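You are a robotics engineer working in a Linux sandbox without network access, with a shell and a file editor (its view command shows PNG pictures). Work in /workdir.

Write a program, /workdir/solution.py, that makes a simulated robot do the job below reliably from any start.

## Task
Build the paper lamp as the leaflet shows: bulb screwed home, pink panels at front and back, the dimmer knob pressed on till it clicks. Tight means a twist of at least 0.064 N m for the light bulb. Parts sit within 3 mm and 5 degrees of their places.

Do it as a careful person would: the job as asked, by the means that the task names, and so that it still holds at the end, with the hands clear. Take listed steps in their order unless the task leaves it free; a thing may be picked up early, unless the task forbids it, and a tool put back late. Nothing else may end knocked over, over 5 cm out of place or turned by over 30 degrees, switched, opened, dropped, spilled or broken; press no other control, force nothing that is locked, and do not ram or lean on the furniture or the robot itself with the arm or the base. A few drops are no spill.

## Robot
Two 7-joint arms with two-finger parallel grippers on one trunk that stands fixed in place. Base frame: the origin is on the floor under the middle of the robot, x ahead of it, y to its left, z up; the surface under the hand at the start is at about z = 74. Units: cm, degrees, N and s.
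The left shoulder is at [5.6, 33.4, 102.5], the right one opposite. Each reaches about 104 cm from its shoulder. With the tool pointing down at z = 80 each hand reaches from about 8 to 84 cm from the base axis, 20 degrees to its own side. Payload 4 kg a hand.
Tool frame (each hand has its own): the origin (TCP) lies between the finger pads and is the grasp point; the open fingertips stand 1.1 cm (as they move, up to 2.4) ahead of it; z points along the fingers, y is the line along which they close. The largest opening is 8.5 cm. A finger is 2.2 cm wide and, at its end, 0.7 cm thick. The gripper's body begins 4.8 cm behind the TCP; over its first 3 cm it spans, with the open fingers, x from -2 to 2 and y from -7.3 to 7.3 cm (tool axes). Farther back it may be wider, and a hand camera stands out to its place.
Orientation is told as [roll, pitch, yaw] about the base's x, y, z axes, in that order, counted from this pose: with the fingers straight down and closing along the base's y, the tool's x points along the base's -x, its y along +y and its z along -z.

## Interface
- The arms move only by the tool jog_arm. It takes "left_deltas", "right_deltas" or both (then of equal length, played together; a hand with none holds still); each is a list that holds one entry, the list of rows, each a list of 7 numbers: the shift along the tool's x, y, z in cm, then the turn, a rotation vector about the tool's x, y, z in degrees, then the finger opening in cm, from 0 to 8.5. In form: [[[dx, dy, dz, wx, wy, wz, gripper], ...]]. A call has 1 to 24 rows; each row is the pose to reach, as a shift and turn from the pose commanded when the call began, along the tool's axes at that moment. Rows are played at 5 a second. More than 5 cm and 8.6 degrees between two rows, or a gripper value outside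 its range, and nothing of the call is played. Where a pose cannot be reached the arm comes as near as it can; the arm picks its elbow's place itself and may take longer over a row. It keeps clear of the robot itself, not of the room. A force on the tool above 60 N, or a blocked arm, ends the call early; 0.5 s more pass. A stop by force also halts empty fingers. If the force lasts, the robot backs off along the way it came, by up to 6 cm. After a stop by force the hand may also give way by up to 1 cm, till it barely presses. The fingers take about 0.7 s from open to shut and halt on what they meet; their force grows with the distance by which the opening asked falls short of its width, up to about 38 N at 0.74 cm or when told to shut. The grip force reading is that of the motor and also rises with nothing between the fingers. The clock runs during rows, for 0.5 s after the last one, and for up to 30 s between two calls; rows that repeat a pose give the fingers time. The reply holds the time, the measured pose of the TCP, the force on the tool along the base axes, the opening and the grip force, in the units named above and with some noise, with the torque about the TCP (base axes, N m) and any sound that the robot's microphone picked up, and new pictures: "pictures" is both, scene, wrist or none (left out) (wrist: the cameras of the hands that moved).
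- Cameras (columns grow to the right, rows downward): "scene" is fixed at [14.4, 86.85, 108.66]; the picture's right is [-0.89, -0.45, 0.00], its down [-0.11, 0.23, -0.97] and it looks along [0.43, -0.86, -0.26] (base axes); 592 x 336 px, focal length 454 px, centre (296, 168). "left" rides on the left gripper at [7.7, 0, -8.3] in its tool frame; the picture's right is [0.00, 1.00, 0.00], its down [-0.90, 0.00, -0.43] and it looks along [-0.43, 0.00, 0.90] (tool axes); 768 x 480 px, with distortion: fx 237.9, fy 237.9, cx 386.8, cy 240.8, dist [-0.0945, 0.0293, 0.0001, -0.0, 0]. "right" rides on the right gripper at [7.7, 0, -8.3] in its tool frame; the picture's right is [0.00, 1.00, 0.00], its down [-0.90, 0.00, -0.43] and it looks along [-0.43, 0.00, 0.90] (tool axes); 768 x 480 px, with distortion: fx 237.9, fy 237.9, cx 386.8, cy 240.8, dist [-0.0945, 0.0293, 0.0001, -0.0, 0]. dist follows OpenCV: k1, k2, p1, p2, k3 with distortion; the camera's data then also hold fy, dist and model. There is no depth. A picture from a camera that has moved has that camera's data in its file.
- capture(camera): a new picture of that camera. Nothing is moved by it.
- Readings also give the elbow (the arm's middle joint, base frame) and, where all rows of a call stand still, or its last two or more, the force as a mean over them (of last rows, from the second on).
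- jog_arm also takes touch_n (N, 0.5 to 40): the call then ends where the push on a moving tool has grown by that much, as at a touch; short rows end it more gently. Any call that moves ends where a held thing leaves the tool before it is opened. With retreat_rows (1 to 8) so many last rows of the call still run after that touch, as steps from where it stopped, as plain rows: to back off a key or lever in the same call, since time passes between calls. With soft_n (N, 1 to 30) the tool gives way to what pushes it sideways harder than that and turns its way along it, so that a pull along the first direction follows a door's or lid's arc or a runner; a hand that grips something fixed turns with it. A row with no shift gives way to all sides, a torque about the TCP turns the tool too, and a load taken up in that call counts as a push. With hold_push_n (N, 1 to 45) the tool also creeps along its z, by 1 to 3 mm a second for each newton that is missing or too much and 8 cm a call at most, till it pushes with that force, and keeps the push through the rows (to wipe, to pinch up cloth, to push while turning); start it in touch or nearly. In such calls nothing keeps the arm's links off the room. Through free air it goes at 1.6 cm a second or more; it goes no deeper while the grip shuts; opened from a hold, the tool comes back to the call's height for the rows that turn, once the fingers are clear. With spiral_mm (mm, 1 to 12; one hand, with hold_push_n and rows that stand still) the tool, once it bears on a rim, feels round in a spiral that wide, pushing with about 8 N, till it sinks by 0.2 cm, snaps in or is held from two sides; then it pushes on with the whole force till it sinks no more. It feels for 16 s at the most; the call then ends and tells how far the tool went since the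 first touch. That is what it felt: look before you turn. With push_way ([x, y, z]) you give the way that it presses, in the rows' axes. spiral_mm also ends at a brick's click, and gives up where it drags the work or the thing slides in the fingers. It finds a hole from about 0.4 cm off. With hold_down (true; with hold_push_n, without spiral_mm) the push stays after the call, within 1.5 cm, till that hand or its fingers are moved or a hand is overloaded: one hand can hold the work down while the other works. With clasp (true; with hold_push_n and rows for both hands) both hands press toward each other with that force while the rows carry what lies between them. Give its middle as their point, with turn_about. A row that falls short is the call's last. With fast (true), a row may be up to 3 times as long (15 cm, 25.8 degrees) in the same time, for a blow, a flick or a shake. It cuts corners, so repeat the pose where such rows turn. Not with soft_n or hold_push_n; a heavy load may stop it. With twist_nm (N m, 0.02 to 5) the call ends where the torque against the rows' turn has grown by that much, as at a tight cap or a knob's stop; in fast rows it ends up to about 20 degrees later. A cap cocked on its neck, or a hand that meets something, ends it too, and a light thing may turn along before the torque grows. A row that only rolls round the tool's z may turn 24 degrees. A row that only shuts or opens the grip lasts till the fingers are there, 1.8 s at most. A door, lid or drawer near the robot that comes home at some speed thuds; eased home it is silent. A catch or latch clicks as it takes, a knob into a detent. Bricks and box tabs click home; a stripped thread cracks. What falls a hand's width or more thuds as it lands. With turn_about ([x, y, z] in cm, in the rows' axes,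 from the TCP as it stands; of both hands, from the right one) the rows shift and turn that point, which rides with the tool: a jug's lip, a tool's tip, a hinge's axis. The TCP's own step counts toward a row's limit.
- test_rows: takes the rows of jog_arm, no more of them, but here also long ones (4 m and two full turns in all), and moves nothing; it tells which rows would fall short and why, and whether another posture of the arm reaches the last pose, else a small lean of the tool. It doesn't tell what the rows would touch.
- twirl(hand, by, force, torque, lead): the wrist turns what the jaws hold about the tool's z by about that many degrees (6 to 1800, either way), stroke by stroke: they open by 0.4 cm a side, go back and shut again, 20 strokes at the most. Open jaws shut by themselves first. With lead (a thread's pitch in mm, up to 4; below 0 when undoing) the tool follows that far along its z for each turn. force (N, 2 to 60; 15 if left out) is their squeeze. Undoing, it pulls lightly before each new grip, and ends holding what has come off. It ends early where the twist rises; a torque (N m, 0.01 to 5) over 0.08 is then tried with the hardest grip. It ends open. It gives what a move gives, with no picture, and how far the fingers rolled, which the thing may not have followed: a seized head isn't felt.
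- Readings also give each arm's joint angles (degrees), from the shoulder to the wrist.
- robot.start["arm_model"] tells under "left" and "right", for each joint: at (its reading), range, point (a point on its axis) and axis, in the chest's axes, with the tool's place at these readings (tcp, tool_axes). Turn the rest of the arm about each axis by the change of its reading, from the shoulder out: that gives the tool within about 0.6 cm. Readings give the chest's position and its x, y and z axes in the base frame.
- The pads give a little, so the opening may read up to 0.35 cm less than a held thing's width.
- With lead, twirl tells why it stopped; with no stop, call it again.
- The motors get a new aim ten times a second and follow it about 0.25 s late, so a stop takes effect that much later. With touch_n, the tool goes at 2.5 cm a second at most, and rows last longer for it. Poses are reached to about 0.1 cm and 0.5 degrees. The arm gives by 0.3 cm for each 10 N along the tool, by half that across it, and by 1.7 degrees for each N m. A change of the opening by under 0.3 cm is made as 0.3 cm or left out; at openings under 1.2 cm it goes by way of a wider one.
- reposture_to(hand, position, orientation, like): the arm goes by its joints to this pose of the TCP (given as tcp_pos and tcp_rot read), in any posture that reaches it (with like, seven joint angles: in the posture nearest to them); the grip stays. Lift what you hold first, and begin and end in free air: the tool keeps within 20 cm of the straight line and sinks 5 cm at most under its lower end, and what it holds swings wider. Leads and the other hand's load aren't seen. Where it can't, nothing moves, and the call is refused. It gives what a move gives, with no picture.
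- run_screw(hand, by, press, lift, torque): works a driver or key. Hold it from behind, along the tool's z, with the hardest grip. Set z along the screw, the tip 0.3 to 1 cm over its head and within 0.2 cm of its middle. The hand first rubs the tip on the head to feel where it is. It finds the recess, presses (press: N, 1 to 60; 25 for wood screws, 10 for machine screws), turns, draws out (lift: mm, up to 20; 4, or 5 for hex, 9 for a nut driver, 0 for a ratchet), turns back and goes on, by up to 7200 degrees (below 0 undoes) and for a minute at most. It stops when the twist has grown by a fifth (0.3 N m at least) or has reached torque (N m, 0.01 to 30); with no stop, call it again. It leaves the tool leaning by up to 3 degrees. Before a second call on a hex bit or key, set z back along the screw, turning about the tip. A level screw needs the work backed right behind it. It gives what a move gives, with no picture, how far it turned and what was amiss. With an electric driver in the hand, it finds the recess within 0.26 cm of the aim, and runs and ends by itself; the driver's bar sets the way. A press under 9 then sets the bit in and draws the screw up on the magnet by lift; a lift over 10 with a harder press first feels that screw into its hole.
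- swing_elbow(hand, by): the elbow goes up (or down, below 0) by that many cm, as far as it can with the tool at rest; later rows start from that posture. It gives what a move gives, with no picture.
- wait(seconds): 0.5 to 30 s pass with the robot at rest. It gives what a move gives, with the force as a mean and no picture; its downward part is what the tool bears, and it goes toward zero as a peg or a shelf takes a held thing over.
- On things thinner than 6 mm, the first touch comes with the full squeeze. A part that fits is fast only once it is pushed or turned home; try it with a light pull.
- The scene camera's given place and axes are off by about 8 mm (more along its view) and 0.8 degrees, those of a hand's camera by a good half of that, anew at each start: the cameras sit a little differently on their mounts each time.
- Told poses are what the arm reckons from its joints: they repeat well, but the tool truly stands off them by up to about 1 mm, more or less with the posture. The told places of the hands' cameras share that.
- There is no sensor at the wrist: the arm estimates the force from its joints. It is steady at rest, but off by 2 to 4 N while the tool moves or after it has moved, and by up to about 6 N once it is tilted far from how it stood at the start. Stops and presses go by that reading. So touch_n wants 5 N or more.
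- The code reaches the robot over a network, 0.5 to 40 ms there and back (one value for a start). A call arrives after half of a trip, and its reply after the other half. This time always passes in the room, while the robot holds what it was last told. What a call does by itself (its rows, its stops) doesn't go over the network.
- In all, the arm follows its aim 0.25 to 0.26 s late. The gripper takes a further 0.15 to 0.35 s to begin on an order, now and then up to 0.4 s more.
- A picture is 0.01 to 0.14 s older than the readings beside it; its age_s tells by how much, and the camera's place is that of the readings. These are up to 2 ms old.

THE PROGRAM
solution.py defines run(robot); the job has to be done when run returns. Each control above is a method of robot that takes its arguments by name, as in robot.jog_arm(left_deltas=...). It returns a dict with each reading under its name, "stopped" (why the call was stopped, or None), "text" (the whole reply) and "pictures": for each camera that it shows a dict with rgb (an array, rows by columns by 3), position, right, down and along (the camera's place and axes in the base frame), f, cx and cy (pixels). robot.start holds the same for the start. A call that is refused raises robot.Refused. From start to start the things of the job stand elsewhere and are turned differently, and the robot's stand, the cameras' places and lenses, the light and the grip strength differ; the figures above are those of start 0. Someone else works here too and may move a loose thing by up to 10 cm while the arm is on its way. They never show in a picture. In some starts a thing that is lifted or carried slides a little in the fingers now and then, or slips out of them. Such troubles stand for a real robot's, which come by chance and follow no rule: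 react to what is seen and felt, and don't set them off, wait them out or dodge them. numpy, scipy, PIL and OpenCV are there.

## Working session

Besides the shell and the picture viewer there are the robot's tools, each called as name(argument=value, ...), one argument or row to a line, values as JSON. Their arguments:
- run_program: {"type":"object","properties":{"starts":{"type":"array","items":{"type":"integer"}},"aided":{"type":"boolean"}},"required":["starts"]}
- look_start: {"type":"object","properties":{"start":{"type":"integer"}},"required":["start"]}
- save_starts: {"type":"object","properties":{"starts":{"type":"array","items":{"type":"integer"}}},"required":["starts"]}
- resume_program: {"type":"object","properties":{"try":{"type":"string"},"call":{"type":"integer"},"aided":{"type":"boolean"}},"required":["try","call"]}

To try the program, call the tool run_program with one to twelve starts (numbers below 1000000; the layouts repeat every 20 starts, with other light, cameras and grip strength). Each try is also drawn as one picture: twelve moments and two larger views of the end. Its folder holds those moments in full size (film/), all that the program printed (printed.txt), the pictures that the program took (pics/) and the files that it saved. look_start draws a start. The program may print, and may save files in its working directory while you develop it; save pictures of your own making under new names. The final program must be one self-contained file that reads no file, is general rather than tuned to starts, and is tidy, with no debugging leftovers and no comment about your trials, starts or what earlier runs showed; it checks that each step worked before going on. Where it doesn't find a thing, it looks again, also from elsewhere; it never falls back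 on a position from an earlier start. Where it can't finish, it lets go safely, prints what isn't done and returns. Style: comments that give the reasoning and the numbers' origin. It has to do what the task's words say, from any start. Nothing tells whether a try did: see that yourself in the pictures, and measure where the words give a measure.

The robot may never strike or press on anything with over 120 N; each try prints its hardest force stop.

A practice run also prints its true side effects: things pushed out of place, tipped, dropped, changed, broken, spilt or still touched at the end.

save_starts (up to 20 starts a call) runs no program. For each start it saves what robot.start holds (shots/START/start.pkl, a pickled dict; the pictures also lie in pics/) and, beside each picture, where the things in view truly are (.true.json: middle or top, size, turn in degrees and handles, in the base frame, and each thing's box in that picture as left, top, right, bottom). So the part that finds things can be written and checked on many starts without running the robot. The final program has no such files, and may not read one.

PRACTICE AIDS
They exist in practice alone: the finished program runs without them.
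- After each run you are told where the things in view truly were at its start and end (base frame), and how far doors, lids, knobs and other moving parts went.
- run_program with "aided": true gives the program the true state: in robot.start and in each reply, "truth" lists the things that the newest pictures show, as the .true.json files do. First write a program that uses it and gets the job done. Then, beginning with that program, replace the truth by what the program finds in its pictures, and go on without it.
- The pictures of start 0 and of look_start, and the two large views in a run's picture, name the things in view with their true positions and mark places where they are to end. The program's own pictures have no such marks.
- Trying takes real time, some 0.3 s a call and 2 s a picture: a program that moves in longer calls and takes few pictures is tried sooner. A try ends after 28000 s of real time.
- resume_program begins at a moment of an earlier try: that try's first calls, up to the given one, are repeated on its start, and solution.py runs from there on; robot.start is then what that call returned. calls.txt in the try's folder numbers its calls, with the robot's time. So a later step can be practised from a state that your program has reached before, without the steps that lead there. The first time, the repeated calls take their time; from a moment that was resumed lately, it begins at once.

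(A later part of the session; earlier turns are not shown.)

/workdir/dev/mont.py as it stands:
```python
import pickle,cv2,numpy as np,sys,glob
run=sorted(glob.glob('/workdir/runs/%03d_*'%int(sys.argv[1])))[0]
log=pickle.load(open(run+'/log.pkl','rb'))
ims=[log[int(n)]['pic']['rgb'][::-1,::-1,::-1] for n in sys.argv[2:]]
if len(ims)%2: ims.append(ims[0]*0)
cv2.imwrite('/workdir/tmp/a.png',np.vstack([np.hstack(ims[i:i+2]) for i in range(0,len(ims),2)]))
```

```bash
mkdir -p /workdir/src; cd /workdir/src; cat > a_head.py <<'EOF'
"""Builds the paper lamp in the leaflet's order: bulb, dimmer knob, four posts, two white
panels at the sides, two pink panels at front and back, top frame, lid.

The fits leave one or two millimetres, far less than the error of the cameras' mounts. So
both hand cameras are first calibrated on the plinth, and every part is set in by measuring
it and its seat in one and the same picture, where the remaining errors cancel. Parts are
found by colour and footprint, then located by fitting the edges of a model to the picture.

Units are cm, degrees and N. A pose is a 4 x 4 matrix, in the base frame unless said otherwise.
"""
import itertools

import cv2
import numpy as np
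from numpy.linalg import inv, norm
from scipy.ndimage import gaussian_filter1d
from scipy.spatial import ConvexHull
from scipy.spatial.transform import Rotation

TABLE_Z = 74.0          # from the task; the calibration on the plinth refines it
UP = np.array([0.0, 0.0, 1.0])


class Unfinished(Exception):
    """A step could not be done; the text says which and why."""


# ---------------------------------------------------------------------------------- poses

def shift(x=0.0, y=0.0, z=0.0):
    pose = np.eye(4)
    pose[:3, 3] = x, y, z
    return pose


def turn(x=0.0, y=0.0, z=0.0):
    """A turn by the rotation vector (x, y, z)."""
    pose = np.eye(4)
    pose[:3, :3] = cv2.Rodrigues(np.radians([x, y, z]).astype(float))[0]
    return pose


def to_pose(six):
    return shift(*six[:3]) @ turn(*six[3:6])


def to_six(pose):
    return np.r_[pose[:3, 3], Rotation.from_matrix(pose[:3, :3]).as_rotvec(degrees=True)]


def tool_pose(position, roll=0.0, pitch=0.0, yaw=0.0):
    """The tool's pose in the robot's own terms: all angles zero is fingers down."""
    return shift(*position) @ turn(z=yaw) @ turn(y=pitch) @ turn(x=roll) @ turn(y=180)


def carry(pose, points):
    return np.asarray(points, float) @ pose[:3, :3].T + pose[:3, 3]


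def heading(pose):
    return np.degrees(np.arctan2(pose[1, 0], pose[0, 0]))


def lean(pose):
    return np.degrees(np.arccos(np.clip(pose[2, 2], -1, 1)))


def raised(pose, height):
    return shift(z=height) @ pose


def unit(vectors):
    return vectors / (norm(vectors, axis=-1, keepdims=True) + 1e-12)


EOF
cat > b_shapes.py <<'EOF'
# --------------------------------------------------------------------------------- shapes

class Solid:
    """A convex body: its planes for casting rays, and samples along its edges."""

    def __init__(self, corners, spacing=0.5):
        hull = ConvexHull(corners)
        self.corners = hull.points[hull.vertices]
        self.planes = np.unique(hull.equations.round(6), axis=0)
        face, slot = np.divmod(np.arange(3 * len(hull.simplices)), 3)
        other = hull.neighbors[face, slot]
        one, two = hull.equations[face, :3], hull.equations[other, :3]
        real = (face < other) & ((one * two).sum(1) < 0.9999)
        start = hull.points[hull.simplices[face, (slot + 1) % 3]][real]
        run = hull.points[hull.simplices[face, (slot + 2) % 3]][real] - start
        count = np.maximum(1, np.round(norm(run, axis=1) / spacing)).astype(int)
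        edge = np.repeat(np.arange(len(count)), count)
        share = (np.arange(len(edge)) - (np.cumsum(count) - count)[edge] + 0.5) / count[edge]
        self.points = start[edge] + run[edge] * share[:, None]
        self.tangents = unit(run)[edge]
        self.normals = one[real][edge], two[real][edge]

    def blocks(self, eye, points, reach=1.0):
        """Which rays from the eye meet the body within `reach` times the way to the points."""
        rate = (points - eye) @ self.planes[:, :3].T
        with np.errstate(divide="ignore", invalid="ignore"):
            when = -(self.planes[:, :3] @ eye + self.planes[:, 3]) / rate
        enter = np.where(rate < 0, when, 0.0).max(1, initial=0.0)
        return enter < np.where(rate >= 0, when, reach).min(1, initial=reach)

    def gap(self, points):
        """A lower bound of the points' distance from the body."""
        return (points @ self.planes[:, :3].T + self.planes[:, 3]).max(-1)


def box(xs, ys, zs):
    return Solid(list(itertools.product(xs, ys, zs)))


def square_stack(profile):
    """A body of square section; the profile lists (height, half width)."""
    return Solid([(a * h, b * h, z) for z, h in profile for a in (-1, 1) for b in (-1, 1)])


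def lathe(profile, x=0.0, sides=28):
    """A body of revolution; the profile lists (height, radius)."""
    angles = np.arange(sides) * 2 * np.pi / sides
    return Solid([(x + r * np.cos(a), r * np.sin(a), z) for z, r in profile for a in angles], 0.3)


def line_mark(start, end, out, facing, darker=True, material="dark", spacing=0.5, margin=0.2):
    """Samples of an edge that shows within a face. `out` points from the material across the
    edge, where it may be known to get darker. Ends are left out, since blur rounds corners."""
    start, end = np.array(start, float), np.array(end, float)
    length = norm(end - start)
    places = np.linspace(margin, length - margin, max(2, int(length / spacing))) / length
    return [(start + (end - start) * t, unit(end - start), out, facing, darker, material)
            for t in places]


def rectangle_mark(x, y, z, half_x, half_y, hole, material, margin=0.3, shortest=0.0):
    """The rim of a hole or dark patch in a level face, or else the outline of that face."""
    marks = []
    for a, b in ((1, 0), (0, 1), (-1, 0), (0, -1)):
        middle = np.array([x + a * half_x, y + b * half_y, z])
        half = np.array([b * half_x, a * half_y, 0.0])
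        if norm(half) > shortest:
            out = np.array([a, b, 0.0]) * (-1 if hole else 1)
            marks += line_mark(middle - half, middle + half, out, UP, hole, material,
                               0.3 if norm(half) < 1 else 0.7, margin)
    return marks


def circle_mark(z, radius, hole, material, darker=True):
    angles = np.arange(20) * np.pi / 10
    spokes = np.c_[np.cos(angles), np.sin(angles), 0 * angles]
    return [(radius * s + z * UP, np.cross(UP, s), -s if hole else s, UP, darker, material)
            for s in spokes]


class Shape:
    """What a part looks like: solids, of which the first `outlined` are matched by their
    outline, and marks on its faces."""

    def __init__(self, material, solids, marks=(), outlined=0):
        self.material, self.solids, self.outlined = material, solids, outlined
        self.marks = [np.array(column) for column in zip(*marks)]
        self.corners = np.vstack([solid.corners for solid in solids])
        self.middle = (self.corners.min(0) + self.corners.max(0)) / 2
        self.radius = norm(self.corners - self.middle, axis=1).max()

    def blocks(self, eye, points, reach=1.0):
        return np.any([solid.blocks(eye, points, reach) for solid in self.solids], axis=0)

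    def gap(self, points):
        return np.min([solid.gap(points) for solid in self.solids], axis=0)

    def edges(self, eye):
        """The edge samples seen from `eye`: points, tangents, out, darker, material."""
        groups = []
        for solid in self.solids[:self.outlined]:
            one, two = solid.normals
            sight = unit(eye - solid.points)
            rim = (one * sight).sum(1) * (two * sight).sum(1) < 0
            points, out = solid.points[rim], unit(one + two)[rim]
            free = ~self.blocks(eye, points + 0.04 * out, 9.0)
            groups.append((points[free], solid.tangents[rim][free], out[free],
                           np.zeros(free.sum(), bool), np.full(free.sum(), self.material)))
        if self.marks:
            points, tangents, out, facing, darker, material = self.marks
            free = (facing * unit(eye - points)).sum(1) > 0.2
            free &= ~self.blocks(eye, points + 0.03 * facing)
            groups.append([column[free] for column in (points, tangents, out, darker, material)])
        return [np.concatenate(column) for column in zip(*groups)]


# The kit's sizes were measured in calibrated close-ups of its parts.
CORNERS = ((1, -1), (1, 1), (-1, -1), (-1, 1))      # back before front, right before left
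POST_PITCH = 5.2        # the posts stand this far from the socket, along both axes
POST_BODY, TENON = 14.0, 1.6
PLINTH_THICK, SOCKET_TOP, SHAFT_X, SHAFT_TOP = 2.6, 1.8, -9.2, 1.4
PANEL_HALF, PANEL_HIGH = 4.65, 13.9
FRAME_THICK, LID_LIP = 1.2, 0.6
GLOBE, BULB_TIP = 1.75, 4.65    # the globe's radius; from its middle to the end of the cap
HOLDER_THICK, RACK_THICK, RACK_DEPTH = 2.2, 2.6, 2.0
HOLDER_SLOTS = (5.1, -0.1, -5.3, -10.5)
BULB_SLOT = 10.7
RACK_SLOTS = (-7.2, -2.4, 2.4, 7.2)


def corner_holes(z, half):
    return [mark for a, b in CORNERS for mark in
            rectangle_mark(a * POST_PITCH, b * POST_PITCH, z, half, half, True, "dark")]


def groove_marks():
    """The lips of the 0.55 cm groove in each face of a post."""
    marks = []
    for a, b in ((1, 0), (0, 1), (-1, 0), (0, -1)):
        facing, across = np.array([a, b, 0.0]), np.array([-b, a, 0.0])
        for side in (-1, 1):
            foot = facing + side * 0.275 * across
            marks += line_mark(foot, foot + POST_BODY * UP, -side * across, facing, spacing=1.0)
    return marks


def lid_slots():
    """The two rings of dark slots on the lid."""
    return [mark for distance, half in ((2.16, 1.6), (3.17, 2.6))
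            for a, b in ((1, 0), (0, 1), (-1, 0), (0, -1))
            for mark in rectangle_mark(a * distance, b * distance, 0.4, 0.15 if a else half,
                                       0.15 if b else half, True, "light", shortest=0.5)]


# Origins: plinth, the socket's axis on the top face, x to the back; post, its lower shoulder;
# panel, the middle of its lower edge; frame and knob, the underside; lid, the underside of its
# plate; bulb, the globe's middle, z away from the cap; holder and rack, the top face.
PLINTH = Shape("dark", [box((-11.5, 7.5), (-7.5, 7.5), (-PLINTH_THICK, 0)),
                        lathe([(0, 1.4), (SOCKET_TOP, 1.4)], sides=12),
                        lathe([(0, 0.3), (SHAFT_TOP, 0.3)], SHAFT_X, 6)],
               rectangle_mark(-2, 0, 0, 9.5, 7.5, False, "dark") + corner_holes(0, 0.5)
               + circle_mark(SOCKET_TOP, 1.4, False, "white")
               + circle_mark(SOCKET_TOP, 0.85, True, "white"))
POST = Shape("dark", [square_stack([(0, 1), (POST_BODY, 1)]),
                      square_stack([(-TENON, 0.3), (0.25 - TENON, 0.45),
                                    (POST_BODY + TENON - 0.25, 0.45), (POST_BODY + TENON, 0.3)])],
             groove_marks(), outlined=2)
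PANEL = Shape("light", [box((-PANEL_HALF, PANEL_HALF), (-0.2, 0.2), (0, PANEL_HIGH))], outlined=1)
FRAME = Shape("dark", [box(*pair, (0, FRAME_THICK)) for rail in ((4, 6.6), (-6.6, -4))
                       for pair in ((rail, (-6.6, 6.6)), ((-6.6, 6.6), rail))],
              rectangle_mark(0, 0, FRAME_THICK, 6.6, 6.6, False, "dark")
              + rectangle_mark(0, 0, FRAME_THICK, -4, -4, False, "dark")
              + corner_holes(FRAME_THICK, 0.55))
LID = Shape("light", [square_stack([(0, 4.5), (0.4, 4.5)]), square_stack([(-LID_LIP, 3.9), (0, 3.9)]),
                      lathe([(0.4, 0.8), (1.9, 1.15), (2.7, 1.15)], sides=10)],
            rectangle_mark(0, 0, 0.4, 4.5, 4.5, False, "light") + lid_slots())
BULB = Shape("white", [lathe([(GLOBE * np.sin(a), GLOBE * np.cos(a))
                              for a in np.radians(np.arange(85, -20, -10))] + [(-3.15, 0.8)]),
                       lathe([(-3.15, 0.7), (0.2 - BULB_TIP, 0.7), (-BULB_TIP, 0.5)], sides=16)],
             outlined=2)
KNOB = Shape("brass", [lathe([(0, 1.28), (1.55, 1.28), (1.7, 1.15)])], outlined=1)
HOLDER = Shape("light", [box((-13, 13), (-3.5, 3.5), (-HOLDER_THICK, 0))],
               rectangle_mark(0, 0, 0, 13, 3.5, False, "light")
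               + rectangle_mark(BULB_SLOT, 0, 0, 0.85, 0.85, True, "light"))
RACK = Shape("light", [box((-10, 10), (-5.6, 5.6), (-RACK_THICK, 0))],
             rectangle_mark(0, 0, 0, 10, 5.6, False, "light"))


class Thing:
    def __init__(self, name, shape, pose):
        self.name, self.shape, self.pose = name, shape, pose


def fingertip(opening):
    """How far the fingertips stand ahead of the TCP: they swing on links 5.7 cm long, from
    the task's 1.1 cm when open to 2.4 cm."""
    return np.sqrt(5.7 ** 2 - (opening / 2 - 0.55) ** 2) - 3.27


def hand_shape(opening):
    """The gripper, slightly generous, as it hides things from the cameras."""
    tip, inner = fingertip(opening), opening / 2
    solids = [box((-2.1, 2.1), (-3.8, 3.8), (-8.5, -6.6)),
              lathe([(-7.9, 3.9), (-31, 4.7)], sides=10)]
    for side in (-1, 1):
        links = ((1.15, [(inner - 0.02, tip + 0.1), (inner + 0.85, tip + 0.1),
                         (inner + 1.6, tip - 1.9), (inner + 1.6, tip - 4), (inner - 0.02, tip - 4)]),
                 (2.05, [(inner + 0.05, tip - 4.3), (inner + 0.7, tip - 3.7), (inner + 1.5, tip - 4.3),
                         (2.1, -8.6), (0.5, -8.6)]),
                 (1.4, [(inner + 0.7, tip - 3.7), (inner + 3.1, tip - 4.8), (inner + 3.3, tip - 5.6),
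                        (inner / 3 + 6.0, -9.5), (3, -10), (inner + 0.7, tip - 5)]))
        solids += [Solid([(x, side * y, z) for y, z in section for x in (-half, half)], 9.0)
                   for half, section in links]
    return Shape("dark", solids)


EOF
cat > c_view.py <<'EOF'
# --------------------------------------------------------------------------------- seeing

def ramp(value, zero, one):
    return np.clip((value - zero) / (one - zero), 0, 1)


def sample(image, pixels):
    pixels = np.atleast_2d(pixels.astype(np.float32).T).T.reshape(-1, pixels.shape[-2], 2)
    values = cv2.remap(image, pixels[..., 0], pixels[..., 1], cv2.INTER_LINEAR,
                       borderMode=cv2.BORDER_REPLICATE)
    return values


def materials(rgb):
    """How much each pixel looks like each material, from 0 to 1.

    Colours are taken as log ratios to the green table in the same picture, which removes the
    camera's cast and exposure. As (redder, bluer, brighter) the kit's materials lie at: dark
    wood (0.5, -0.1, -0.6), light wood (0.38, -0.16, 0.2), white (0.24, 0.14, 0.5), brass
    (0.5, -1.0, -0.3), pink (0.64, 0.22, -0.1), and the black gripper at (0.24, 0.12, -1.1).
    """
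    logs = np.log(cv2.GaussianBlur(rgb, (0, 0), 0.8) + 4)
    logs[..., 0] -= logs[..., 1]
    logs[..., 2] -= logs[..., 1]
    table = (logs[..., 0] < -0.1) & (logs[..., 2] < 0) & (logs[..., 1] > 4)
    usual = (-0.23, 4.85, -0.19)
    logs -= np.median(logs[table], axis=0) if table.sum() > 2000 else usual
    red, bright, blue = np.moveaxis(logs.astype(np.float32), -1, 0)
    wood = ramp(red, 0.24, 0.33) * ramp(blue, -0.7, -0.5)
    return {"table": ramp(red, 0.18, 0.1) * ramp(blue, -0.45, -0.3),
            "dark": wood * ramp(bright - 2.5 * (red - 0.4) - 2 * np.maximum(blue, 0), -0.15, -0.4),
            "light": wood * ramp(bright - 2.5 * (red - 0.4), -0.55, -0.3) * ramp(blue, 0.02, -0.06),
            "white": ramp(red, 0.08, 0.16) * ramp(red, 0.4, 0.32) * ramp(blue, -0.08, 0.0)
            * ramp(bright, -0.5, -0.1),
            "brass": ramp(red, 0.1, 0.25) * ramp(blue, -0.4, -0.6),
            "pink": ramp(red, 0.45, 0.55) * ramp(blue, 0.0, 0.1) * ramp(bright, -0.9, -0.6)}


class View:
    """One picture of a hand's camera, with the tool's pose and the hands that show in it."""

    def __init__(self, picture, tool, mount, hands):
        self.lens = picture["f"], picture["cx"], picture["cy"], picture["dist"]
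        self.tool, self.pose, self.hands = tool, tool @ mount, hands
        self.rgb = picture["rgb"].astype(np.float32)
        self.looks = materials(self.rgb)

    def pixels(self, points):
        """Projects points that are given in the camera's frame."""
        f, cx, cy, (k1, k2, p1, p2, k3) = self.lens
        depth = np.maximum(points[..., 2], 0.01)
        x, y = points[..., 0] / depth, points[..., 1] / depth
        r = x * x + y * y
        scale = 1 + r * (k1 + r * (k2 + r * k3))
        return np.stack([f * (x * scale + 2 * p1 * x * y + p2 * (r + 2 * x * x)) + cx,
                         f * (y * scale + p1 * (r + 2 * y * y) + 2 * p2 * x * y) + cy], -1)

    def shows(self, points, things=()):
        """Which points lie in the picture and are hidden by neither a hand nor the things."""
        u, v = self.pixels(carry(inv(self.pose), points)).T
        seen = (np.minimum(u, v) > 5) & (u < self.rgb.shape[1] - 6) & (v < self.rgb.shape[0] - 6)
        for thing in (*self.hands, *things):
            back = inv(thing.pose)
            eye, targets = carry(back, self.pose[:3, 3]), carry(back, points[seen])
            to_middle = thing.shape.middle - eye
            near = norm(np.cross(unit(targets - eye), to_middle), axis=1) < thing.shape.radius
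            if near.any():
                seen[np.flatnonzero(seen)[near]] = ~thing.shape.blocks(eye, targets[near])
        return seen

    def share(self, material, points, things=()):
        """The share of the visible points that show the material (nan if none is visible)."""
        points = points[self.shows(points, things)]
        if not len(points):
            return np.nan
        return sample(self.looks[material], self.pixels(carry(inv(self.pose), points))).mean()

    def match(self, shape, placed, reach, things):
        """Looks for the shape's edges within `reach` pixels of where they would be with the
        shape `placed` in the camera's frame. Gives the model points, the pixels found, the
        edges' normals in the picture, and how many samples were looked for."""
        points, tangents, out, darker, material = shape.edges(inv(placed)[:3, 3])
        world = self.pose @ placed
        seen = self.shows(carry(world, points + 0.06 * out), things)
        pixels = self.pixels(carry(placed, points))
        along = self.pixels(carry(placed, points + 0.01 * tangents)) - pixels
        seen &= norm(along, axis=1) > 0.01          # not an edge that is seen end on
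        if not seen.any():
            return points[seen], pixels[seen], pixels[seen], 0
        points, out, darker, material = points[seen], out[seen], darker[seen], material[seen]
        pixels, along = pixels[seen], unit(along[seen])
        across = along[:, ::-1] * (-1, 1)
        outward = self.pixels(carry(placed, points + 0.01 * out)) - pixels
        across *= np.where((across * outward).sum(1) < 0, -1, 1)[:, None]

        steps = np.arange(-reach - 3, reach + 3.1, 0.5)
        lines = pixels[:, None] + steps[None, :, None] * across[:, None]
        colour = sum(sample(self.rgb, lines + k * along[:, None]) for k in (-1, 0, 1)) / 3
        slope = 2 * gaussian_filter1d(colour, 1.3, axis=1, order=1)
        strength = norm(slope, axis=2)
        like = np.zeros_like(strength)
        for name in set(material):
            like[material == name] = sample(self.looks[name], lines[material == name])
        # The right edge is a near, strong one that has the part's material on its inner side.
        worth = np.sqrt(strength) * (0.2 + np.roll(like, 4, 1)) * (1.3 - np.roll(like, -4, 1) * 0.7)
        worth *= np.exp(-0.5 * (steps / reach) ** 2) * (np.abs(steps) <= reach)
        worth *= (strength > np.roll(strength, 1, 1)) & (strength >= np.roll(strength, -1, 1))
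        worth *= (strength > 2.5) & (~darker[:, None] | (slope.sum(2) < 0))
        rows, best = np.arange(len(points)), np.maximum(worth.argmax(1), 1)
        before, peak, after = (strength[rows, best + k] for k in (-1, 0, 1))
        offset = steps[best] + 0.25 * (before - after) / np.minimum(before - 2 * peak + after, -1e-6)
        good = worth[rows, best] > 0
        return points[good], (pixels + offset[:, None] * across)[good], across[good], len(points)


def align(pairs, place, spread, reaches, things=()):
    """Fits unknowns so that the edges of shapes fall on those in the pictures.

    `pairs` lists (view, shape); place(x) gives each shape's pose in its view's camera frame;
    `spread` is how far each unknown is expected to lie from zero. Returns the unknowns and the
    support: the share of the expected edges that were found within a pixel of the fit.
    """
    x, spread = np.zeros(len(spread)), np.array(spread, float)
    for reach in reaches:
        found = [view.match(shape, placed, reach, things)
                 for (view, shape), placed in zip(pairs, place(x))]

        def misses(guess):
            return np.concatenate([
                ((view.pixels(carry(placed, points)) - pixels) * across).sum(1)
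                for (view, _), placed, (points, pixels, across, _) in zip(pairs, place(guess), found)])

        miss = misses(x)
        slopes = np.stack([(misses(x + step) - miss) / 1e-3 for step in 1e-3 * np.eye(len(x))], 1)
        step = np.zeros(len(x))
        for scale in np.geomspace(reach, max(0.4, reach / 5), 8):
            # Cauchy weights that narrow step by step, so that foreign edges lose their pull.
            weights = 2 / (1 + ((miss + slopes @ step) / scale) ** 2) / max(1, reach / 3)
            normal = slopes.T @ (slopes * weights[:, None]) + np.diag(spread ** -2.0)
            step = -np.linalg.solve(normal, slopes.T @ (weights * miss) + x / spread ** 2)
        x = x + step
    expected = sum(count for *_, count in found)
    return x, (np.abs(misses(x)) < 1).sum() / max(expected, 15)


def refine(views, shape, pose, spread, reaches=(8, 4, 2, 2), things=()):
    """Fits a shape's pose to the views; `spread` is along and about the shape's own axes."""
    backs = [inv(view.pose) @ pose for view in views]
    x, support = align([(view, shape) for view in views],
                       lambda six: [back @ to_pose(six) for back in backs],
                       np.maximum(spread, 1e-4), reaches, things)
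    return pose @ to_pose(x), support


EOF
cd ../dev; cat > dbg.py <<'EOF'
import sys,pickle,glob,os
src=''.join(open(f).read() for f in sorted(glob.glob('/workdir/src/[a-z]_*.py')))
exec(compile(src,'lib','exec'))
np.set_printoptions(precision=2,suppress=True,linewidth=200)
def loadlog(n): return pickle.load(open(sorted(glob.glob('/workdir/runs/%03d_*'%n))[0]+'/log.pkl','rb'))
MOUNT0={'right':to_pose([7.782,0.036,-8.304,-20.32,-19.898,88.581]),'left':to_pose([7.965,0.49,-8.278,-20.879,-19.613,88.282])}
def oldview(l):
    t=tool_pose(l['p'],*l['rot']);return View(l['pic'],t,MOUNT0[l['arm']],[Thing('hand',hand_shape(float(l['g'])),t)])
def draw(view,things,others=(),crop=None,zoom=2,hand=False,reach=2):
    im=cv2.resize(np.clip(255*(view.rgb[...,::-1]/255)**.8,0,255).astype(np.uint8),None,fx=zoom,fy=zoom,interpolation=cv2.INTER_CUBIC)
    allp=[]
    def dot(p,c):
        for q in p:
            if abs(q).max()<5000: cv2.circle(im,(int((q[0]+.5)*zoom*16-8),int((q[1]+.5)*zoom*16-8)),16,c,-1,cv2.LINE_AA,4)
    for t in things:
        placed=inv(view.pose)@t.pose
        pts,_,out,_,_=t.shape.edges(inv(placed)[:3,3]);oth=[o for o in list(others)+list(things) if o is not t]
        ok=view.shows(carry(t.pose,pts+.06*out),oth);p=view.pixels(carry(placed,pts[ok]));dot(p,(0,0,255));allp.append(p)
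        if reach: dot(view.match(t.shape,placed,reach,oth)[1],(0,255,255))
    if hand:
        for h in view.hands:
            for s in h.shape.solids:
                s2=Solid(s.corners,.15);P=carry(inv(view.pose)@h.pose,s2.points);dot(view.pixels(P[P[:,2]>1]),(255,255,0))
    if crop:
        p=np.vstack(allp);c=((p.min(0)+p.max(0))/2*zoom).astype(int) if len(p) else np.array([384,240])*zoom
        w,h=crop;x0=int(np.clip(c[0]-w//2,0,im.shape[1]-w));y0=int(np.clip(c[1]-h//2,0,im.shape[0]-h));im=im[y0:y0+h,x0:x0+w]
    return im[::-1,::-1].copy()
def sheet(ims,cols,f='/workdir/tmp/a.png'):
    ims=list(ims)
    while len(ims)%cols: ims.append(ims[0]*0)
    cv2.imwrite(f,np.vstack([np.hstack(ims[i:i+cols]) for i in range(0,len(ims),cols)]))
EOF
cat > t1.py <<'EOF'
from dbg import *
l4=loadlog(4);l8=loadlog(8);l3=loadlog(3)
sheet([draw(oldview(l),[],hand=True,zoom=1) for l in (l3[1],l8[0],l4[10],l4[4])],2)
EOF
python3 t1.py
```

```text
(no output)
```

View /workdir/tmp/a.png

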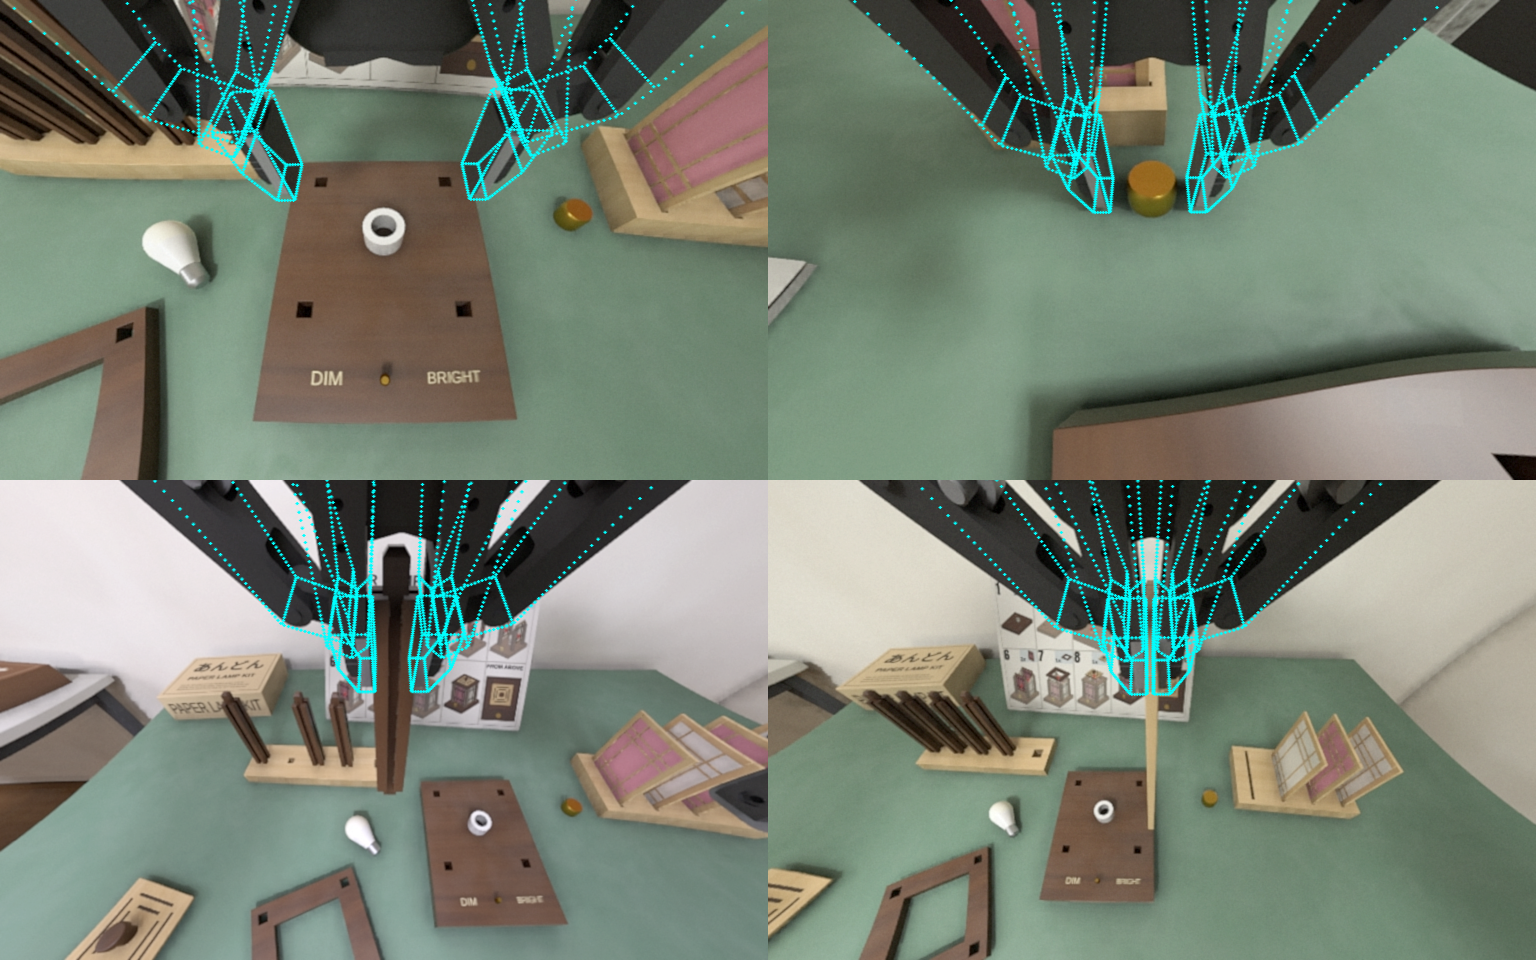

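```bash
cd /workdir; ls; ls src dev runs; cat src/a_head.py src/b_shapes.py
```

```text
dev
pics
runs
shots
solution.py
src
start0
tmp
dev:
base.py
c1.py
cal0.pkl
dbg.py
ex1.py
ex2.py
ex3.py
ex4.py
ex5.py
ex6.py
ex7.py
ex8.py
k1.py
m1.py
m2.py
m3.py
m4.py
meas.py
mont.py
t1.py

runs:
002_start10
003_start0
004_start0
005_start0
006_start0
007_start0
008_start0
009_start0
010_start0

src:
a_head.py
b_shapes.py
c_view.py
"""Builds the paper lamp in the leaflet's order: bulb, dimmer knob, four posts, two white
panels at the sides, two pink panels at front and back, top frame, lid.

The fits leave one or two millimetres, far less than the error of the cameras' mounts. So
both hand cameras are first calibrated on the plinth, and every part is set in by measuring
it and its seat in one and the same picture, where the remaining errors cancel. Parts are
found by colour and footprint, then located by fitting the edges of a model to the picture.

Units are cm, degrees and N. A pose is a 4 x 4 matrix, in the base frame unless said otherwise.
"""
import itertools

import cv2
import numpy as np
from numpy.linalg import inv, norm
from scipy.ndimage import gaussian_filter1d
from scipy.spatial import ConvexHull
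from scipy.spatial.transform import Rotation

TABLE_Z = 74.0          # from the task; the calibration on the plinth refines it
UP = np.array([0.0, 0.0, 1.0])


class Unfinished(Exception):
    """A step could not be done; the text says which and why."""


# ---------------------------------------------------------------------------------- poses

def shift(x=0.0, y=0.0, z=0.0):
    pose = np.eye(4)
    pose[:3, 3] = x, y, z
    return pose


def turn(x=0.0, y=0.0, z=0.0):
    """A turn by the rotation vector (x, y, z)."""
    pose = np.eye(4)
    pose[:3, :3] = cv2.Rodrigues(np.radians([x, y, z]).astype(float))[0]
    return pose


def to_pose(six):
    return shift(*six[:3]) @ turn(*six[3:6])


def to_six(pose):
    return np.r_[pose[:3, 3], Rotation.from_matrix(pose[:3, :3]).as_rotvec(degrees=True)]


def tool_pose(position, roll=0.0, pitch=0.0, yaw=0.0):
    """The tool's pose in the robot's own terms: all angles zero is fingers down."""
    return shift(*position) @ turn(z=yaw) @ turn(y=pitch) @ turn(x=roll) @ turn(y=180)


def carry(pose, points):
    return np.asarray(points, float) @ pose[:3, :3].T + pose[:3, 3]


def heading(pose):
    return np.degrees(np.arctan2(pose[1, 0], pose[0, 0]))


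def lean(pose):
    return np.degrees(np.arccos(np.clip(pose[2, 2], -1, 1)))


def raised(pose, height):
    return shift(z=height) @ pose


def unit(vectors):
    return vectors / (norm(vectors, axis=-1, keepdims=True) + 1e-12)


# --------------------------------------------------------------------------------- shapes

class Solid:
    """A convex body: its planes for casting rays, and samples along its edges."""

    def __init__(self, corners, spacing=0.5):
        hull = ConvexHull(corners)
        self.corners = hull.points[hull.vertices]
        self.planes = np.unique(hull.equations.round(6), axis=0)
        face, slot = np.divmod(np.arange(3 * len(hull.simplices)), 3)
        other = hull.neighbors[face, slot]
        one, two = hull.equations[face, :3], hull.equations[other, :3]
        real = (face < other) & ((one * two).sum(1) < 0.9999)
        start = hull.points[hull.simplices[face, (slot + 1) % 3]][real]
        run = hull.points[hull.simplices[face, (slot + 2) % 3]][real] - start
        count = np.maximum(1, np.round(norm(run, axis=1) / spacing)).astype(int)
        edge = np.repeat(np.arange(len(count)), count)
        share = (np.arange(len(edge)) - (np.cumsum(count) - count)[edge] + 0.5) / count[edge]
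        self.points = start[edge] + run[edge] * share[:, None]
        self.tangents = unit(run)[edge]
        self.normals = one[real][edge], two[real][edge]

    def blocks(self, eye, points, reach=1.0):
        """Which rays from the eye meet the body within `reach` times the way to the points."""
        rate = (points - eye) @ self.planes[:, :3].T
        with np.errstate(divide="ignore", invalid="ignore"):
            when = -(self.planes[:, :3] @ eye + self.planes[:, 3]) / rate
        enter = np.where(rate < 0, when, 0.0).max(1, initial=0.0)
        return enter < np.where(rate >= 0, when, reach).min(1, initial=reach)

    def gap(self, points):
        """A lower bound of the points' distance from the body."""
        return (points @ self.planes[:, :3].T + self.planes[:, 3]).max(-1)


def box(xs, ys, zs):
    return Solid(list(itertools.product(xs, ys, zs)))


def square_stack(profile):
    """A body of square section; the profile lists (height, half width)."""
    return Solid([(a * h, b * h, z) for z, h in profile for a in (-1, 1) for b in (-1, 1)])


def lathe(profile, x=0.0, sides=28):
    """A body of revolution; the profile lists (height, radius)."""
    angles = np.arange(sides) * 2 * np.pi / sides
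    return Solid([(x + r * np.cos(a), r * np.sin(a), z) for z, r in profile for a in angles], 0.3)


def line_mark(start, end, out, facing, darker=True, material="dark", spacing=0.5, margin=0.2):
    """Samples of an edge that shows within a face. `out` points from the material across the
    edge, where it may be known to get darker. Ends are left out, since blur rounds corners."""
    start, end = np.array(start, float), np.array(end, float)
    length = norm(end - start)
    places = np.linspace(margin, length - margin, max(2, int(length / spacing))) / length
    return [(start + (end - start) * t, unit(end - start), out, facing, darker, material)
            for t in places]


def rectangle_mark(x, y, z, half_x, half_y, hole, material, margin=0.3, shortest=0.0):
    """The rim of a hole or dark patch in a level face, or else the outline of that face."""
    marks = []
    for a, b in ((1, 0), (0, 1), (-1, 0), (0, -1)):
        middle = np.array([x + a * half_x, y + b * half_y, z])
        half = np.array([b * half_x, a * half_y, 0.0])
        if norm(half) > shortest:
            out = np.array([a, b, 0.0]) * (-1 if hole else 1)
            marks += line_mark(middle - half, middle + half, out, UP, hole, material,
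                               0.3 if norm(half) < 1 else 0.7, margin)
    return marks


def circle_mark(z, radius, hole, material, darker=True):
    angles = np.arange(20) * np.pi / 10
    spokes = np.c_[np.cos(angles), np.sin(angles), 0 * angles]
    return [(radius * s + z * UP, np.cross(UP, s), -s if hole else s, UP, darker, material)
            for s in spokes]


class Shape:
    """What a part looks like: solids, of which the first `outlined` are matched by their
    outline, and marks on its faces."""

    def __init__(self, material, solids, marks=(), outlined=0):
        self.material, self.solids, self.outlined = material, solids, outlined
        self.marks = [np.array(column) for column in zip(*marks)]
        self.corners = np.vstack([solid.corners for solid in solids])
        self.middle = (self.corners.min(0) + self.corners.max(0)) / 2
        self.radius = norm(self.corners - self.middle, axis=1).max()

    def blocks(self, eye, points, reach=1.0):
        return np.any([solid.blocks(eye, points, reach) for solid in self.solids], axis=0)

    def gap(self, points):
        return np.min([solid.gap(points) for solid in self.solids], axis=0)

    def edges(self, eye):
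        """The edge samples seen from `eye`: points, tangents, out, darker, material."""
        groups = []
        for solid in self.solids[:self.outlined]:
            one, two = solid.normals
            sight = unit(eye - solid.points)
            rim = (one * sight).sum(1) * (two * sight).sum(1) < 0
            points, out = solid.points[rim], unit(one + two)[rim]
            free = ~self.blocks(eye, points + 0.04 * out, 9.0)
            groups.append((points[free], solid.tangents[rim][free], out[free],
                           np.zeros(free.sum(), bool), np.full(free.sum(), self.material)))
        if self.marks:
            points, tangents, out, facing, darker, material = self.marks
            free = (facing * unit(eye - points)).sum(1) > 0.2
            free &= ~self.blocks(eye, points + 0.03 * facing)
            groups.append([column[free] for column in (points, tangents, out, darker, material)])
        return [np.concatenate(column) for column in zip(*groups)]


# The kit's sizes were measured in calibrated close-ups of its parts.
CORNERS = ((1, -1), (1, 1), (-1, -1), (-1, 1))      # back before front, right before left
POST_PITCH = 5.2        # the posts stand this far from the socket, along both axes
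POST_BODY, TENON = 14.0, 1.6
PLINTH_THICK, SOCKET_TOP, SHAFT_X, SHAFT_TOP = 2.6, 1.8, -9.2, 1.4
PANEL_HALF, PANEL_HIGH = 4.65, 13.9
FRAME_THICK, LID_LIP = 1.2, 0.6
GLOBE, BULB_TIP = 1.75, 4.65    # the globe's radius; from its middle to the end of the cap
HOLDER_THICK, RACK_THICK, RACK_DEPTH = 2.2, 2.6, 2.0
HOLDER_SLOTS = (5.1, -0.1, -5.3, -10.5)
BULB_SLOT = 10.7
RACK_SLOTS = (-7.2, -2.4, 2.4, 7.2)


def corner_holes(z, half):
    return [mark for a, b in CORNERS for mark in
            rectangle_mark(a * POST_PITCH, b * POST_PITCH, z, half, half, True, "dark")]


def groove_marks():
    """The lips of the 0.55 cm groove in each face of a post."""
    marks = []
    for a, b in ((1, 0), (0, 1), (-1, 0), (0, -1)):
        facing, across = np.array([a, b, 0.0]), np.array([-b, a, 0.0])
        for side in (-1, 1):
            foot = facing + side * 0.275 * across
            marks += line_mark(foot, foot + POST_BODY * UP, -side * across, facing, spacing=1.0)
    return marks


def lid_slots():
    """The two rings of dark slots on the lid."""
    return [mark for distance, half in ((2.16, 1.6), (3.17, 2.6))
            for a, b in ((1, 0), (0, 1), (-1, 0), (0, -1))
            for mark in rectangle_mark(a * distance, b * distance, 0.4, 0.15 if a else half,
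                                       0.15 if b else half, True, "light", shortest=0.5)]


# Origins: plinth, the socket's axis on the top face, x to the back; post, its lower shoulder;
# panel, the middle of its lower edge; frame and knob, the underside; lid, the underside of its
# plate; bulb, the globe's middle, z away from the cap; holder and rack, the top face.
PLINTH = Shape("dark", [box((-11.5, 7.5), (-7.5, 7.5), (-PLINTH_THICK, 0)),
                        lathe([(0, 1.4), (SOCKET_TOP, 1.4)], sides=12),
                        lathe([(0, 0.3), (SHAFT_TOP, 0.3)], SHAFT_X, 6)],
               rectangle_mark(-2, 0, 0, 9.5, 7.5, False, "dark") + corner_holes(0, 0.5)
               + circle_mark(SOCKET_TOP, 1.4, False, "white")
               + circle_mark(SOCKET_TOP, 0.85, True, "white"))
POST = Shape("dark", [square_stack([(0, 1), (POST_BODY, 1)]),
                      square_stack([(-TENON, 0.3), (0.25 - TENON, 0.45),
                                    (POST_BODY + TENON - 0.25, 0.45), (POST_BODY + TENON, 0.3)])],
             groove_marks(), outlined=2)
PANEL = Shape("light", [box((-PANEL_HALF, PANEL_HALF), (-0.2, 0.2), (0, PANEL_HIGH))], outlined=1)
FRAME = Shape("dark", [box(*pair, (0, FRAME_THICK)) for rail in ((4, 6.6), (-6.6, -4))
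                       for pair in ((rail, (-6.6, 6.6)), ((-6.6, 6.6), rail))],
              rectangle_mark(0, 0, FRAME_THICK, 6.6, 6.6, False, "dark")
              + rectangle_mark(0, 0, FRAME_THICK, -4, -4, False, "dark")
              + corner_holes(FRAME_THICK, 0.55))
LID = Shape("light", [square_stack([(0, 4.5), (0.4, 4.5)]), square_stack([(-LID_LIP, 3.9), (0, 3.9)]),
                      lathe([(0.4, 0.8), (1.9, 1.15), (2.7, 1.15)], sides=10)],
            rectangle_mark(0, 0, 0.4, 4.5, 4.5, False, "light") + lid_slots())
BULB = Shape("white", [lathe([(GLOBE * np.sin(a), GLOBE * np.cos(a))
                              for a in np.radians(np.arange(85, -20, -10))] + [(-3.15, 0.8)]),
                       lathe([(-3.15, 0.7), (0.2 - BULB_TIP, 0.7), (-BULB_TIP, 0.5)], sides=16)],
             outlined=2)
KNOB = Shape("brass", [lathe([(0, 1.28), (1.55, 1.28), (1.7, 1.15)])], outlined=1)
HOLDER = Shape("light", [box((-13, 13), (-3.5, 3.5), (-HOLDER_THICK, 0))],
               rectangle_mark(0, 0, 0, 13, 3.5, False, "light")
               + rectangle_mark(BULB_SLOT, 0, 0, 0.85, 0.85, True, "light"))
RACK = Shape("light", [box((-10, 10), (-5.6, 5.6), (-RACK_THICK, 0))],
             rectangle_mark(0, 0, 0, 10, 5.6, False, "light"))


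class Thing:
    def __init__(self, name, shape, pose):
        self.name, self.shape, self.pose = name, shape, pose


def fingertip(opening):
    """How far the fingertips stand ahead of the TCP: they swing on links 5.7 cm long, from
    the task's 1.1 cm when open to 2.4 cm."""
    return np.sqrt(5.7 ** 2 - (opening / 2 - 0.55) ** 2) - 3.27


def hand_shape(opening):
    """The gripper, slightly generous, as it hides things from the cameras."""
    tip, inner = fingertip(opening), opening / 2
    solids = [box((-2.1, 2.1), (-3.8, 3.8), (-8.5, -6.6)),
              lathe([(-7.9, 3.9), (-31, 4.7)], sides=10)]
    for side in (-1, 1):
        links = ((1.15, [(inner - 0.02, tip + 0.1), (inner + 0.85, tip + 0.1),
                         (inner + 1.6, tip - 1.9), (inner + 1.6, tip - 4), (inner - 0.02, tip - 4)]),
                 (2.05, [(inner + 0.05, tip - 4.3), (inner + 0.7, tip - 3.7), (inner + 1.5, tip - 4.3),
                         (2.1, -8.6), (0.5, -8.6)]),
                 (1.4, [(inner + 0.7, tip - 3.7), (inner + 3.1, tip - 4.8), (inner + 3.3, tip - 5.6),
                        (inner / 3 + 6.0, -9.5), (3, -10), (inner + 0.7, tip - 5)]))
        solids += [Solid([(x, side * y, z) for y, z in section for x in (-half, half)], 9.0)
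                   for half, section in links]
    return Shape("dark", solids)
```

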